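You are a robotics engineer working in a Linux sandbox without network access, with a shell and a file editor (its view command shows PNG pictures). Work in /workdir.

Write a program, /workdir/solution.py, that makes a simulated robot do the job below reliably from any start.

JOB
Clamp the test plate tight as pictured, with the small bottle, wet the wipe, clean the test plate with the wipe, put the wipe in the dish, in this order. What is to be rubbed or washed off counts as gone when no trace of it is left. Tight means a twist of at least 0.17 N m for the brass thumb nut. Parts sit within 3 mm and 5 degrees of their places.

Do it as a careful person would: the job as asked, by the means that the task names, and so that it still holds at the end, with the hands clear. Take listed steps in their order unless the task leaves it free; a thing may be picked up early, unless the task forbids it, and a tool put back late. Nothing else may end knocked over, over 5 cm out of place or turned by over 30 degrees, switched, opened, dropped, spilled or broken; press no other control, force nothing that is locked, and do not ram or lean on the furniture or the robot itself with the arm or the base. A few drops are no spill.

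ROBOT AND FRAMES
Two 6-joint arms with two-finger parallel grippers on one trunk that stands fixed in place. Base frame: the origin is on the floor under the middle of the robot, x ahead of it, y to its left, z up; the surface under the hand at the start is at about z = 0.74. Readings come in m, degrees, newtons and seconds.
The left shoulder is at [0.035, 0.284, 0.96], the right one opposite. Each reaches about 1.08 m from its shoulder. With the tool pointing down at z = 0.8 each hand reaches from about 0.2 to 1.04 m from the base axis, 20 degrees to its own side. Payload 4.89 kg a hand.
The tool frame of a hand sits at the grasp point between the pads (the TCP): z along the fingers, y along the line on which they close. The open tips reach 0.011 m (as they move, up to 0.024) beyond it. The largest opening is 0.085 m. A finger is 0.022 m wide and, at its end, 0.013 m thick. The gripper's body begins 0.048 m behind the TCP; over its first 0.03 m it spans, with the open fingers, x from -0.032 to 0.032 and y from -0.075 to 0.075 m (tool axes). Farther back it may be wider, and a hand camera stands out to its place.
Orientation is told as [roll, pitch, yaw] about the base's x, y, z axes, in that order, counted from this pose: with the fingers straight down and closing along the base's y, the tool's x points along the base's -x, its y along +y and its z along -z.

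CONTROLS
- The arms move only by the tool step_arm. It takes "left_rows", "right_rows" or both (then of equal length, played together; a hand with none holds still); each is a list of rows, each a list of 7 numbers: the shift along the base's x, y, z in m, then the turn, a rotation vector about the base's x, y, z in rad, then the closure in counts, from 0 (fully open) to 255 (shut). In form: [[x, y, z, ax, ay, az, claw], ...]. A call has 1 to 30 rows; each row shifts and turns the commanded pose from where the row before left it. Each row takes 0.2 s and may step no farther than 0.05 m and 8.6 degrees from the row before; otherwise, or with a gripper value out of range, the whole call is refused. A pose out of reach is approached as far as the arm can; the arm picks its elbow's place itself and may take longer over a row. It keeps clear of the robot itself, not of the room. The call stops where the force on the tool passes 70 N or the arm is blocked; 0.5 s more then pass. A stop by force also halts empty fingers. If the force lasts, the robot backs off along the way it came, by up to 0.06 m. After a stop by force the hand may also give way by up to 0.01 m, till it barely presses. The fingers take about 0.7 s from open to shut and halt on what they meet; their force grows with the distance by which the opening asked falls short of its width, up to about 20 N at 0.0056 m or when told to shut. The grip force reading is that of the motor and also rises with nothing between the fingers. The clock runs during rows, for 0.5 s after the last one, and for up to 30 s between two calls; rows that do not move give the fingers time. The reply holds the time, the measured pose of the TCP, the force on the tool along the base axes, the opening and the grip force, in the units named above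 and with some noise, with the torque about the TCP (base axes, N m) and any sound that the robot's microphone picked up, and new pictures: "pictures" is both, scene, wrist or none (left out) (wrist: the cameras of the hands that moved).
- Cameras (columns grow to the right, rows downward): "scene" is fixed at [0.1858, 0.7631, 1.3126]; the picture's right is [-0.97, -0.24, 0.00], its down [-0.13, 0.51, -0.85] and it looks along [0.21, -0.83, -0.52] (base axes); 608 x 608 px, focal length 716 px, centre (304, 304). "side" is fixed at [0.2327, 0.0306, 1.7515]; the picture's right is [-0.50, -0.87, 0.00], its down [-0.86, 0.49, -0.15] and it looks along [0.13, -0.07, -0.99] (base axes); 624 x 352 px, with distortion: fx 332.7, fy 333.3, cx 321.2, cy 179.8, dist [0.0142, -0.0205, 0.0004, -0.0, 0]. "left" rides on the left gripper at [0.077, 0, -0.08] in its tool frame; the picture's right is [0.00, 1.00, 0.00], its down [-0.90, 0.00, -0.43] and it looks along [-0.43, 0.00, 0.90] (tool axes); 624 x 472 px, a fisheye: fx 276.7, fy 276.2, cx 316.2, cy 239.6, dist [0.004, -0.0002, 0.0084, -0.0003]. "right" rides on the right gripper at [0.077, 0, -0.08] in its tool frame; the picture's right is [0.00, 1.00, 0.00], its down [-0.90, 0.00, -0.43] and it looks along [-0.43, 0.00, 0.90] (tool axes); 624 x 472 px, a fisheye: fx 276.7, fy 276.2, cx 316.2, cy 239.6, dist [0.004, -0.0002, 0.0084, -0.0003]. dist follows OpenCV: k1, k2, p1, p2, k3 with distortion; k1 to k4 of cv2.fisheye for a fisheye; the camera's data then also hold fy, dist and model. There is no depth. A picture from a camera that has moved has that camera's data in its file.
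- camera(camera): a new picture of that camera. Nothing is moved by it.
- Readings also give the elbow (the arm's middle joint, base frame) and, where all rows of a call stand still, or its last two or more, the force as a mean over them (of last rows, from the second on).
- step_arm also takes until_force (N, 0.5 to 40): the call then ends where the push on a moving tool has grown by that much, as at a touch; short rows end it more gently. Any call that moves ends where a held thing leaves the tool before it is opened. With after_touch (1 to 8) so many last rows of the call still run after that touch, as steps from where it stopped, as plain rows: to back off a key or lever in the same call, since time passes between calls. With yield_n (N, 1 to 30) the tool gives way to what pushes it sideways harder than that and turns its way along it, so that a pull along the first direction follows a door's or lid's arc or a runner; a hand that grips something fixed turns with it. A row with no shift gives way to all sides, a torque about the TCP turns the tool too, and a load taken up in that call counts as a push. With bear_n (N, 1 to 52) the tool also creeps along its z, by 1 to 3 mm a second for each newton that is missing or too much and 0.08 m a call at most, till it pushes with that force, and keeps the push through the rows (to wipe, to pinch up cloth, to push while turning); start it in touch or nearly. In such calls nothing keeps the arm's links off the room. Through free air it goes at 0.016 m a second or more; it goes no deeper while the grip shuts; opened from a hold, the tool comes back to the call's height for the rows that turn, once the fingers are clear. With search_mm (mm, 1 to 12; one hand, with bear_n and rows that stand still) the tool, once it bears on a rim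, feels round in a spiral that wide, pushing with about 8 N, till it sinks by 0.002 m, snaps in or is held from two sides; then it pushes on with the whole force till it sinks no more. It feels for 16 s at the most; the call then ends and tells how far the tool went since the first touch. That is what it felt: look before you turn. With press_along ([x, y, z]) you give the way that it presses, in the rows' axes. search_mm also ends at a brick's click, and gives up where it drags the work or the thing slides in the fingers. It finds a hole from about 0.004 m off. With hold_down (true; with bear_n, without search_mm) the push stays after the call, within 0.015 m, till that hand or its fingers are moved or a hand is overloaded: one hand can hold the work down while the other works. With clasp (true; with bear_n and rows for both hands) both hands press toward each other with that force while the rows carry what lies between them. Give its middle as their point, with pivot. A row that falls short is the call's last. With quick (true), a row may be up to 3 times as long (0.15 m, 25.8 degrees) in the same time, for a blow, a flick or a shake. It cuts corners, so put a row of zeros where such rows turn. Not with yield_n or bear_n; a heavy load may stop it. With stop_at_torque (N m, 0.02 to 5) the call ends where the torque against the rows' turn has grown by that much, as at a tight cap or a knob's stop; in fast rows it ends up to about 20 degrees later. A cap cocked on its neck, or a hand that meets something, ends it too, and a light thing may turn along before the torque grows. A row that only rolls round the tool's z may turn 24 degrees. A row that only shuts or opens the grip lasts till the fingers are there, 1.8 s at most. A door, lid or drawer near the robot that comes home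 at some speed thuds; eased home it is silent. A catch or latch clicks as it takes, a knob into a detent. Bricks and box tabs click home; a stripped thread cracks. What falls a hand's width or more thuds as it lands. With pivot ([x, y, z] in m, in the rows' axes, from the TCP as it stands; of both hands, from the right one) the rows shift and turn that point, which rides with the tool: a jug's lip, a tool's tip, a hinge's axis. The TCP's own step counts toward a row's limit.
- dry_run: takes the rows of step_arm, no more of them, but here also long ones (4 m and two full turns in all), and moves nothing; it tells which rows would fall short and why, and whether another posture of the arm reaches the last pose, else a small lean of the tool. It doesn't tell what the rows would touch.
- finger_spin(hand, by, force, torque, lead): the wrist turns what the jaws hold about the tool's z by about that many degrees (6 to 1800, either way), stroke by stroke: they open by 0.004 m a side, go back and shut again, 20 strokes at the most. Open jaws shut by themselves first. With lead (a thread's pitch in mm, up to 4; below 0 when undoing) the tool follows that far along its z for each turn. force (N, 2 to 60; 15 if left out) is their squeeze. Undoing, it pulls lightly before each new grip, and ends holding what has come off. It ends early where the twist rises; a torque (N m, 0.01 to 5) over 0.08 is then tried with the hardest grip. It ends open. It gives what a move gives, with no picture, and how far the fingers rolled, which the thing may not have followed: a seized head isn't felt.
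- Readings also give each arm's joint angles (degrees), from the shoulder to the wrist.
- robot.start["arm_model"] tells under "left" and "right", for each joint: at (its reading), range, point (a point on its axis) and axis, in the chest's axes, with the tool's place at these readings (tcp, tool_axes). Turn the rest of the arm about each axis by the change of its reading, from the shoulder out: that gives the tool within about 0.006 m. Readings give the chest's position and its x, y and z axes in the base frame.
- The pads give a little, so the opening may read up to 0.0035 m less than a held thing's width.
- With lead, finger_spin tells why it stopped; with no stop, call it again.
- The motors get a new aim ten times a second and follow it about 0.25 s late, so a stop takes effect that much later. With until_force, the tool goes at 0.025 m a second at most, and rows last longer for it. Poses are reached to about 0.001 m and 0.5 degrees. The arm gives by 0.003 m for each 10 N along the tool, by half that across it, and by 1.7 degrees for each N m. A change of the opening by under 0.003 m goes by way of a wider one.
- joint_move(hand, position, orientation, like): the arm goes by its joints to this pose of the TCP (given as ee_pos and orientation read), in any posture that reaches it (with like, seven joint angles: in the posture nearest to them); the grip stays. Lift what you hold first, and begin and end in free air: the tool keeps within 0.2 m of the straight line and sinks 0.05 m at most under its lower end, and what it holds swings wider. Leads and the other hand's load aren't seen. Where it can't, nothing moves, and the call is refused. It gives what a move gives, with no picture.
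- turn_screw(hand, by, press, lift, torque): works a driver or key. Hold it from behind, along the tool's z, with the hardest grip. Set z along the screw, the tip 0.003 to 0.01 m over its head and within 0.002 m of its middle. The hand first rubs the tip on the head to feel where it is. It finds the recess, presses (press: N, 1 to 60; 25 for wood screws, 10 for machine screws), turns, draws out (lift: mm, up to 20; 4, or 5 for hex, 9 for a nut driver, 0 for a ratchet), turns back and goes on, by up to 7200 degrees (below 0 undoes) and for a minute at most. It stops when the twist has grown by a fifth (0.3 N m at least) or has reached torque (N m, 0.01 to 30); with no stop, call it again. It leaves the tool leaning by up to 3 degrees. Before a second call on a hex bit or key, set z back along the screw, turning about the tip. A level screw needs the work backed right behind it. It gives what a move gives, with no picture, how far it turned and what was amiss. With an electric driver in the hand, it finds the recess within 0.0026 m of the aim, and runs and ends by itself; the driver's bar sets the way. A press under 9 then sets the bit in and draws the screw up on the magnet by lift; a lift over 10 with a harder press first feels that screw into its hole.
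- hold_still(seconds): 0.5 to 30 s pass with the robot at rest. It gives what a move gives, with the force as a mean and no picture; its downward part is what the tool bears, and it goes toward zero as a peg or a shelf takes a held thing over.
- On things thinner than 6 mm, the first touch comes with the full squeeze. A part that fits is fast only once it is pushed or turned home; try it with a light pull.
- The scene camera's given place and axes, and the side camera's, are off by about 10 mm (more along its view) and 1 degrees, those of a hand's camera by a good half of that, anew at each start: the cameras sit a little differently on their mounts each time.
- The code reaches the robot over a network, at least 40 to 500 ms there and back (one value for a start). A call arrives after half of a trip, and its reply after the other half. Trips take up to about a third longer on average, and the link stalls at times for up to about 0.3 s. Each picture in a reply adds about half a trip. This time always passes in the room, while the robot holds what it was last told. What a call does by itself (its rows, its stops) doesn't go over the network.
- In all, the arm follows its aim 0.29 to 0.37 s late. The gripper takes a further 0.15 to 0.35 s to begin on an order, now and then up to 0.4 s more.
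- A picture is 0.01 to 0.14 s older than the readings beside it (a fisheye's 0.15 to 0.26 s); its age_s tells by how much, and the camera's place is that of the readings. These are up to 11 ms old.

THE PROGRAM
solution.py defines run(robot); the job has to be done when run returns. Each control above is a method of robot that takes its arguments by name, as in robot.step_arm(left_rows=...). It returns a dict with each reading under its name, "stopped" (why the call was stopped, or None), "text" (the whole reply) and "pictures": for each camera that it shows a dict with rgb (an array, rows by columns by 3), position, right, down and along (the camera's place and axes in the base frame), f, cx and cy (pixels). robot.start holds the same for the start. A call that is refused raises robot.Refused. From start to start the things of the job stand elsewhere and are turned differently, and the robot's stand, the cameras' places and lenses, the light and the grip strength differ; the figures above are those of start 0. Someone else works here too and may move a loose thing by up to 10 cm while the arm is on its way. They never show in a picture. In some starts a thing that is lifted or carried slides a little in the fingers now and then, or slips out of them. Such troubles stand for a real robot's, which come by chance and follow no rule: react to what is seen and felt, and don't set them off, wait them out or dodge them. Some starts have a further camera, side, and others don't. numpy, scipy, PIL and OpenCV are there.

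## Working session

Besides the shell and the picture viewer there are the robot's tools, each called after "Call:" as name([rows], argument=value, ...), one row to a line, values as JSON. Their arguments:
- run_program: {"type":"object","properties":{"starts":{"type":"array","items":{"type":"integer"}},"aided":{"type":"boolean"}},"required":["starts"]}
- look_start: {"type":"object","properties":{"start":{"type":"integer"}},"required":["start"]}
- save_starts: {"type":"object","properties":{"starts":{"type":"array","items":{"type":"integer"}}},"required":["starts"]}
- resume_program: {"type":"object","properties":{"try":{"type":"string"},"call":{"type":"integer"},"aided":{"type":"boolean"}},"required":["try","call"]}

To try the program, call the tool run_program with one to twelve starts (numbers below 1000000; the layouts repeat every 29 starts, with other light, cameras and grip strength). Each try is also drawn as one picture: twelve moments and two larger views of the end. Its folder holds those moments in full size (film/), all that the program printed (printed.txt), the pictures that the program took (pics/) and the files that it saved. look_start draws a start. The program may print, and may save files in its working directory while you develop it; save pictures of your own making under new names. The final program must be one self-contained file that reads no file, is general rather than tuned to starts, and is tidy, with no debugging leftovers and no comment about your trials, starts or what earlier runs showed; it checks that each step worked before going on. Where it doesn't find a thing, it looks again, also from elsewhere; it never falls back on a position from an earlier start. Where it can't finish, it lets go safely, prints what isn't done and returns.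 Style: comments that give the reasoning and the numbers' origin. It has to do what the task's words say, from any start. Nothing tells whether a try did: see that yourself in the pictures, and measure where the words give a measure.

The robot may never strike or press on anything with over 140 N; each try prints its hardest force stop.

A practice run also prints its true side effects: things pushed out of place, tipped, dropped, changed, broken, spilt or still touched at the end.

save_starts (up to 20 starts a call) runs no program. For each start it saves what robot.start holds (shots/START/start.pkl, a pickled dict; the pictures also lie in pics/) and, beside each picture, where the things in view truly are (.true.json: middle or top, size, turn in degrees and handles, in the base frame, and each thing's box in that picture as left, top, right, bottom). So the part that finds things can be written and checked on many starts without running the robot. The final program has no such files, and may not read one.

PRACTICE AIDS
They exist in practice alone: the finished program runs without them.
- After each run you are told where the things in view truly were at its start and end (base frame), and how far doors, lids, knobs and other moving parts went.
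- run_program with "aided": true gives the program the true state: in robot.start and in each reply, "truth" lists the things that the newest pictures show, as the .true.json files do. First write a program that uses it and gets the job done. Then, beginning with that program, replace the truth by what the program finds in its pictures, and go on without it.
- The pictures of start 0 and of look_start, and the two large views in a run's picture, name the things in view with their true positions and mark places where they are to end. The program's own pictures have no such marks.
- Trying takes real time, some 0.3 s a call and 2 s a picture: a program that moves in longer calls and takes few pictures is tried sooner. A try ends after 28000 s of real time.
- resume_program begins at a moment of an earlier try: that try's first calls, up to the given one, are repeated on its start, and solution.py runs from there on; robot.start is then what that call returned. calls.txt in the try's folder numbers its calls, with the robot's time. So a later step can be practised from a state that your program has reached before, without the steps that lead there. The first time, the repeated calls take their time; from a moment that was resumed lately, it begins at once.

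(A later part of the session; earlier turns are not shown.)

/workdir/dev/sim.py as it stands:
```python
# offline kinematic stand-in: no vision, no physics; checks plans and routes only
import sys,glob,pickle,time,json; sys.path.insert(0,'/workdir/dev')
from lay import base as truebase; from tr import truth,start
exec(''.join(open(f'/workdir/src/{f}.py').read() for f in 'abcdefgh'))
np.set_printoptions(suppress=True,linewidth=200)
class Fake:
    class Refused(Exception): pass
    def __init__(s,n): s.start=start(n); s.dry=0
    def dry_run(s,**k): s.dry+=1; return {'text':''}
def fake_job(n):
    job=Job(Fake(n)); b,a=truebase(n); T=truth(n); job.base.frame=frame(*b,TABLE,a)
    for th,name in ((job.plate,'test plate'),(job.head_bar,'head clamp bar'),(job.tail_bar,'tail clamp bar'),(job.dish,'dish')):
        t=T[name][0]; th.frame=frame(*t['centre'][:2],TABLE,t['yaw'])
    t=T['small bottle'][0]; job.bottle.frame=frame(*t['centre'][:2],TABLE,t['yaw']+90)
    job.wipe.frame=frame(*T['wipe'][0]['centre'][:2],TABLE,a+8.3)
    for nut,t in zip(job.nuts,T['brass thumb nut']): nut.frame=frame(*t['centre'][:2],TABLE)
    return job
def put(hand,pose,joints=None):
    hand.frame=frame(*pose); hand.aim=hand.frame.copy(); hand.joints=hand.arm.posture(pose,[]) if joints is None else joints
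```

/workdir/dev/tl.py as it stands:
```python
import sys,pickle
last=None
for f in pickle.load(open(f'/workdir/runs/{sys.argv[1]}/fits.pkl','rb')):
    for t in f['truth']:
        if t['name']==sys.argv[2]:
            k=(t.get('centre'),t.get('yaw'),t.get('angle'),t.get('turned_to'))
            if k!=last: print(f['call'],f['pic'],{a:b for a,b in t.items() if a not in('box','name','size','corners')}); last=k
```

Call:
run_program(starts=[7,16,13,0,14,4], aided=true)

```text
start 7: the program ran to its end; ended at 495 s after 157 calls; force stops 0; side effects: none; picture: runs/050_start7/film.png
truly, at the start (base frame, m): test plate middle [0.449, 0.211, 0.749], turned -90.0 degrees; head clamp bar middle [0.558, 0.27, 0.746], turned -92.0 degrees; tail clamp bar middle [0.652, 0.139, 0.747], turned -93.0 degrees; brass thumb nut middle [0.512, -0.315, 0.747], turned 61.0 degrees; brass thumb nut middle [0.571, 0.069, 0.747], turned -158.0 degrees; small bottle middle [0.481, -0.232, 0.813], turned 159.0 degrees; wipe middle [0.402, -0.26, 0.743]; waste top [0.658, -0.19, 0.744], turned -171.0 degrees; small bottle flip lid middle [0.47, -0.261, 0.902], turned to 130.0 degrees (shut 0.0, open 140.0); small bottle cap middle [0.481, -0.232, 0.88], turned 159.0 degrees; dish middle [0.658, -0.19, 0.751], turned -171.0 degrees; leaflet middle [0.818, 0.116, 0.873], turned -86.0 degrees; scrap tray middle [0.502, 0.455, 0.757], turned -90.0 degrees; keeper cap middle [0.502, 0.59, 0.874], turned -90.0 degrees
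truly, at the end (base frame, m): test plate middle [0.452, -0.049, 0.765], turned -90.0 degrees; head clamp bar middle [0.506, -0.051, 0.763], turned -90.0 degrees; tail clamp bar middle [0.652, 0.139, 0.747], turned -93.0 degrees; brass thumb nut middle [0.532, -0.303, 0.753], turned 106.0 degrees; brass thumb nut middle [0.506, 0.01, 0.777], turned -3.0 degrees; small bottle middle [0.481, -0.231, 0.813], turned 158.0 degrees; wipe middle [0.402, -0.26, 0.743]; waste top [0.658, -0.19, 0.744], turned -171.0 degrees; gum pipe middle [0.502, 0.695, 0.853], turned -90.0 degrees; small bottle flip lid middle [0.469, -0.26, 0.902], turned to 130.1 degrees (shut 0.0, open 140.0); keeper cap middle [0.502, 0.8, 0.874], turned -90.0 degrees; small bottle cap middle [0.481, -0.231, 0.88], turned 158.0 degrees; scrap tray middle [0.502, 0.455, 0.757], turned -90.0 degrees
truly, parts that move: small bottle flip lid turns from 0 (shut) to 140 (open) degrees: 130 at the start, 130 to 130.1 on the way, 130.1 at the end; light switch rocker turns from -7 (shut) to 7 (open) degrees: 7 at the start, 7 to 7 on the way, 7 at the end
[98 380s] Trouble: the bottle is not where it should be
[99 381s] Trouble: the left hand fell short
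[100 382s] Trouble: the left hand fell short
[101 383s] Trouble: the left hand fell short
[102 384s] Trouble: the left hand fell short
[133 449s] Trouble: stopped in row 8 (right hand): the held thing left the tool; the commanded pose is now the measured one
[157 494s] Not done: tighten the right nut; click the red bar on; wet the wipe; clean the plate; put the wipe in the dish; see that the red bar still holds

start 16: the program ran to its end; ended at 1090 s after 338 calls; force stops 0; side effects: none; picture: runs/050_start16/film.png
truly, at the start (base frame, m): test plate middle [0.732, 0.214, 0.749], turned 138.0 degrees; head clamp bar middle [0.827, 0.116, 0.746], turned -133.0 degrees; tail clamp bar middle [0.873, 0.088, 0.747], turned -129.0 degrees; brass thumb nut middle [0.488, -0.17, 0.747], turned -143.0 degrees; brass thumb nut middle [0.74, -0.054, 0.747], turned 134.0 degrees; small bottle middle [0.447, -0.218, 0.813], turned 163.0 degrees; wipe middle [0.383, -0.115, 0.743]; waste top [0.634, -0.213, 0.744], turned -148.0 degrees; small bottle flip lid middle [0.439, -0.248, 0.902], turned to 130.0 degrees (shut 0.0, open 140.0); small bottle cap middle [0.447, -0.218, 0.88], turned 163.0 degrees; dish middle [0.634, -0.213, 0.751], turned -148.0 degrees; leaflet middle [0.836, -0.304, 0.873], turned -129.0 degrees; scrap tray middle [0.96, 0.32, 0.757], turned -135.0 degrees
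truly, at the end (base frame, m): test plate middle [0.567, -0.002, 0.765], turned -135.0 degrees; head clamp bar middle [0.605, -0.039, 0.763], turned -135.0 degrees; tail clamp bar middle [0.523, 0.043, 0.764], turned -135.0 degrees; brass thumb nut middle [0.563, -0.082, 0.777], turned -88.0 degrees; brass thumb nut middle [0.648, 0.003, 0.777], turned 114.0 degrees; small bottle middle [0.447, -0.219, 0.813], turned 163.0 degrees; wipe middle [0.644, -0.222, 0.757]; waste top [0.644, -0.182, 0.744], turned -167.0 degrees; light switch rocker middle [0.69, -0.648, 1.143], turned to 7.0 degrees (shut -7.0, open 7.0); small bottle flip lid middle [0.438, -0.248, 0.902], turned to 130.1 degrees (shut 0.0, open 140.0); small bottle cap middle [0.447, -0.219, 0.88], turned 163.0 degrees
truly, parts that move: small bottle flip lid turns from 0 (shut) to 140 (open) degrees: 130 at the start, 130 to 130.1 on the way, 130.1 at the end; light switch rocker turns from -7 (shut) to 7 (open) degrees: 7 at the start, 7 to 7 on the way, 7 at the end
[103 406s] Trouble: the bottle is not where it should be
[227 814s] Trouble: the fingers have missed the wipe
[301 1001s] Trouble: the wipe is not in the dish
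[321 1049s] Trouble: the fingers have missed the wipe
[325 1061s] Trouble: the dish has been turned
[329 1072s] Trouble: the wipe is not to be seen
[333 1079s] Trouble: the wipe is not to be seen
[337 1086s] Trouble: the wipe is not to be seen
[338 1090s] Not done: put the wipe in the dish; see that the red bar still holds

start 13: the program ran to its end; ended at 1078 s after 254 calls; force stops 0; side effects: none; picture: runs/050_start13/film.png
truly, at the start (base frame, m): test plate middle [0.437, 0.221, 0.749], turned -91.0 degrees; head clamp bar middle [0.555, 0.261, 0.746], turned -97.0 degrees; tail clamp bar middle [0.644, 0.185, 0.747], turned -72.0 degrees; brass thumb nut middle [0.641, 0.039, 0.747], turned 179.0 degrees; brass thumb nut middle [0.584, -0.053, 0.747], turned -96.0 degrees; small bottle middle [0.586, -0.286, 0.813], turned -124.0 degrees; wipe middle [0.402, -0.26, 0.743]; waste top [0.626, -0.164, 0.744], turned -96.0 degrees; small bottle flip lid middle [0.612, -0.303, 0.902], turned to 130.0 degrees (shut 0.0, open 140.0); small bottle cap middle [0.586, -0.286, 0.88], turned -124.0 degrees; dish middle [0.626, -0.164, 0.751], turned -96.0 degrees; keeper cap middle [0.502, 0.59, 0.874], turned -90.0 degrees; scrap tray middle [0.502, 0.455, 0.757], turned -90.0 degrees; leaflet middle [0.84, 0.085, 0.873], turned -87.0 degrees; light switch rocker middle [0.996, -0.42, 1.143], turned to 7.0 degrees (shut -7.0, open 7.0); gum pipe middle [0.502, 0.695, 0.853], turned -90.0 degrees
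truly, at the end (base frame, m): test plate middle [0.452, -0.05, 0.765], turned -90.0 degrees; head clamp bar middle [0.506, -0.051, 0.763], turned -90.0 degrees; tail clamp bar middle [0.389, -0.05, 0.764], turned -90.0 degrees; brass thumb nut middle [0.506, -0.11, 0.777], turned -31.0 degrees; brass thumb nut middle [0.506, 0.01, 0.777], turned 42.0 degrees; small bottle middle [0.586, -0.287, 0.813], turned -124.0 degrees; wipe middle [0.622, -0.171, 0.746]; waste top [0.626, -0.164, 0.744], turned -96.0 degrees; keeper cap middle [0.502, 0.59, 0.874], turned -90.0 degrees; gum pipe middle [0.502, 0.695, 0.853], turned -90.0 degrees; steel roller middle [0.502, 0.695, 0.819], turned -90.0 degrees; new blue roller middle [0.502, 0.695, 0.786], turned -90.0 degrees; small bottle flip lid middle [0.611, -0.304, 0.902], turned to 130.1 degrees (shut 0.0, open 140.0); small bottle cap middle [0.586, -0.287, 0.88], turned -124.0 degrees; scrap tray middle [0.502, 0.455, 0.757], turned -90.0 degrees
truly, parts that move: small bottle flip lid turns from 0 (shut) to 140 (open) degrees: 130 at the start, 130 to 130.1 on the way, 130.1 at the end; light switch rocker turns from -7 (shut) to 7 (open) degrees: 7 at the start, 7 to 7 on the way, 7 at the end
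[254 1078s] Done.

start 0: the program ran to its end; ended at 1556 s after 422 calls; force stops 0; side effects: none; picture: runs/050_start0/film.png
truly, at the start (base frame, m): test plate middle [0.33, 0.16, 0.749], turned 85.0 degrees; head clamp bar middle [0.458, 0.247, 0.746], turned 83.0 degrees; tail clamp bar middle [0.585, 0.179, 0.747], turned 88.0 degrees; brass thumb nut middle [0.523, -0.235, 0.747], turned -43.0 degrees; brass thumb nut middle [0.567, 0.025, 0.747], turned -173.0 degrees; small bottle middle [0.377, -0.248, 0.813], turned -88.0 degrees; wipe middle [0.302, -0.26, 0.743]; waste top [0.534, -0.129, 0.744], turned -86.0 degrees; small bottle flip lid middle [0.408, -0.247, 0.902], turned to 130.0 degrees (shut 0.0, open 140.0); small bottle cap middle [0.377, -0.248, 0.88], turned -88.0 degrees; dish middle [0.534, -0.129, 0.751], turned -86.0 degrees; leaflet middle [0.74, -0.086, 0.873], turned -89.0 degrees; scrap tray middle [0.402, 0.455, 0.757], turned -90.0 degrees
truly, at the end (base frame, m): test plate middle [0.353, -0.05, 0.765], turned -90.0 degrees; head clamp bar middle [0.405, -0.049, 0.763], turned 90.0 degrees; tail clamp bar middle [0.289, -0.05, 0.764], turned 90.0 degrees; brass thumb nut middle [0.406, -0.11, 0.777], turned 133.0 degrees; brass thumb nut middle [0.406, 0.01, 0.777], turned 155.0 degrees; small bottle middle [0.377, -0.249, 0.813], turned -87.0 degrees; wipe middle [0.535, -0.128, 0.746]; waste top [0.534, -0.129, 0.744], turned -86.0 degrees; keeper cap middle [0.402, 0.59, 0.874], turned -90.0 degrees; gum pipe middle [0.402, 0.695, 0.853], turned -90.0 degrees; steel roller middle [0.402, 0.695, 0.819], turned -90.0 degrees; new blue roller middle [0.402, 0.695, 0.786], turned -90.0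 degrees; small bottle flip lid middle [0.408, -0.247, 0.902], turned to 130.2 degrees (shut 0.0, open 140.0); small bottle cap middle [0.377, -0.249, 0.88], turned -87.0 degrees; scrap tray middle [0.402, 0.455, 0.757], turned -90.0 degrees
truly, parts that move: small bottle flip lid turns from 0 (shut) to 140 (open) degrees: 130 at the start, 130 to 130.2 on the way, 130.2 at the end
[184 559s] Trouble: the nut doesn't go on
[422 1556s] Done.

start 14: the program ran to its end; ended at 935 s after 244 calls; force stops 0; side effects: none; picture: runs/050_start14/film.png
truly, at the start (base frame, m): test plate middle [0.744, 0.244, 0.749], turned -138.0 degrees; head clamp bar middle [0.858, 0.16, 0.746], turned -128.0 degrees; tail clamp bar middle [0.833, 0.054, 0.747], turned -134.0 degrees; brass thumb nut middle [0.793, -0.097, 0.747], turned 56.0 degrees; brass thumb nut middle [0.703, -0.088, 0.747], turned 37.0 degrees; small bottle middle [0.591, -0.315, 0.813], turned 123.0 degrees; wipe middle [0.383, -0.115, 0.743]; waste top [0.647, -0.205, 0.744], turned -126.0 degrees; small bottle flip lid middle [0.565, -0.332, 0.902], turned to 130.0 degrees (shut 0.0, open 140.0); small bottle cap middle [0.591, -0.315, 0.88], turned 123.0 degrees; dish middle [0.647, -0.205, 0.751], turned -126.0 degrees; leaflet middle [0.929, -0.201, 0.873], turned -130.0 degrees; keeper cap middle [1.055, 0.416, 0.874], turned -135.0 degrees; scrap tray middle [0.96, 0.32, 0.757], turned -135.0 degrees
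truly, at the end (base frame, m): test plate middle [0.567, -0.002, 0.765], turned -135.0 degrees; head clamp bar middle [0.605, -0.04, 0.763], turned -135.0 degrees; tail clamp bar middle [0.523, 0.043, 0.764], turned -135.0 degrees; brass thumb nut middle [0.563, -0.082, 0.777], turned -106.0 degrees; brass thumb nut middle [0.648, 0.003, 0.777], turned 11.0 degrees; small bottle middle [0.576, -0.308, 0.813], turned 123.0 degrees; wipe middle [0.649, -0.206, 0.747]; waste top [0.647, -0.205, 0.744], turned -126.0 degrees; small bottle flip lid middle [0.55, -0.325, 0.902], turned to 130.1 degrees (shut 0.0, open 140.0); small bottle cap middle [0.576, -0.308, 0.88], turned 123.0 degrees
truly, parts that move: small bottle flip lid turns from 0 (shut) to 140 (open) degrees: 130 at the start, 130 to 130.1 on the way, 130.1 at the end
[244 935s] Done.

start 4: the program ran to its end; ended at 918 s after 284 calls; force stops 0; side effects: none; picture: runs/050_start4/film.png
truly, at the start (base frame, m): test plate middle [0.371, 0.182, 0.749], turned -1.0 degrees; head clamp bar middle [0.516, 0.248, 0.746], turned -82.0 degrees; tail clamp bar middle [0.638, 0.241, 0.747], turned -94.0 degrees; brass thumb nut middle [0.567, 0.034, 0.747], turned 48.0 degrees; brass thumb nut middle [0.584, 0.082, 0.747], turned -78.0 degrees; small bottle middle [0.577, -0.039, 0.813], turned 75.0 degrees; wipe middle [0.352, -0.26, 0.743]; waste top [0.585, -0.24, 0.744], turned 116.0 degrees; small bottle flip lid middle [0.547, -0.031, 0.902], turned to 130.0 degrees (shut 0.0, open 140.0); small bottle cap middle [0.577, -0.039, 0.88], turned 75.0 degrees; keeper cap middle [0.452, 0.59, 0.874], turned -90.0 degrees; dish middle [0.585, -0.24, 0.751], turned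 116.0 degrees; scrap tray middle [0.452, 0.455, 0.757], turned -90.0 degrees; leaflet middle [0.793, 0.038, 0.873], turned -91.0 degrees; gum pipe middle [0.452, 0.695, 0.853], turned -90.0 degrees; leaflet middle [0.741, 0.695, 0.873], turned -90.0 degrees
truly, at the end (base frame, m): test plate middle [0.403, -0.05, 0.765], turned -90.0 degrees; head clamp bar middle [0.457, -0.049, 0.763], turned -90.0 degrees; tail clamp bar middle [0.339, -0.05, 0.764], turned -90.0 degrees; brass thumb nut middle [0.456, 0.01, 0.777], turned -178.0 degrees; brass thumb nut middle [0.456, -0.11, 0.777], turned 134.0 degrees; small bottle middle [0.579, -0.041, 0.813], turned 74.0 degrees; wipe middle [0.586, -0.236, 0.747]; waste top [0.585, -0.24, 0.744], turned 116.0 degrees; keeper cap middle [0.452, 0.59, 0.874], turned -90.0 degrees; gum pipe middle [0.452, 0.695, 0.853], turned -90.0 degrees; steel roller middle [0.452, 0.695, 0.819], turned -90.0 degrees; keeper cap middle [0.452, 0.8, 0.874], turned -90.0 degrees; new blue roller middle [0.452, 0.695, 0.786], turned -90.0 degrees; scrap tray middle [0.452, 0.455, 0.757], turned -90.0 degrees
truly, parts that move: small bottle flip lid turns from 0 (shut) to 140 (open) degrees: 130 at the start, 130 to 130.1 on the way, 130.1 at the end
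[100 213s] Trouble: the nut is held fast
[284 918s] Done.
```

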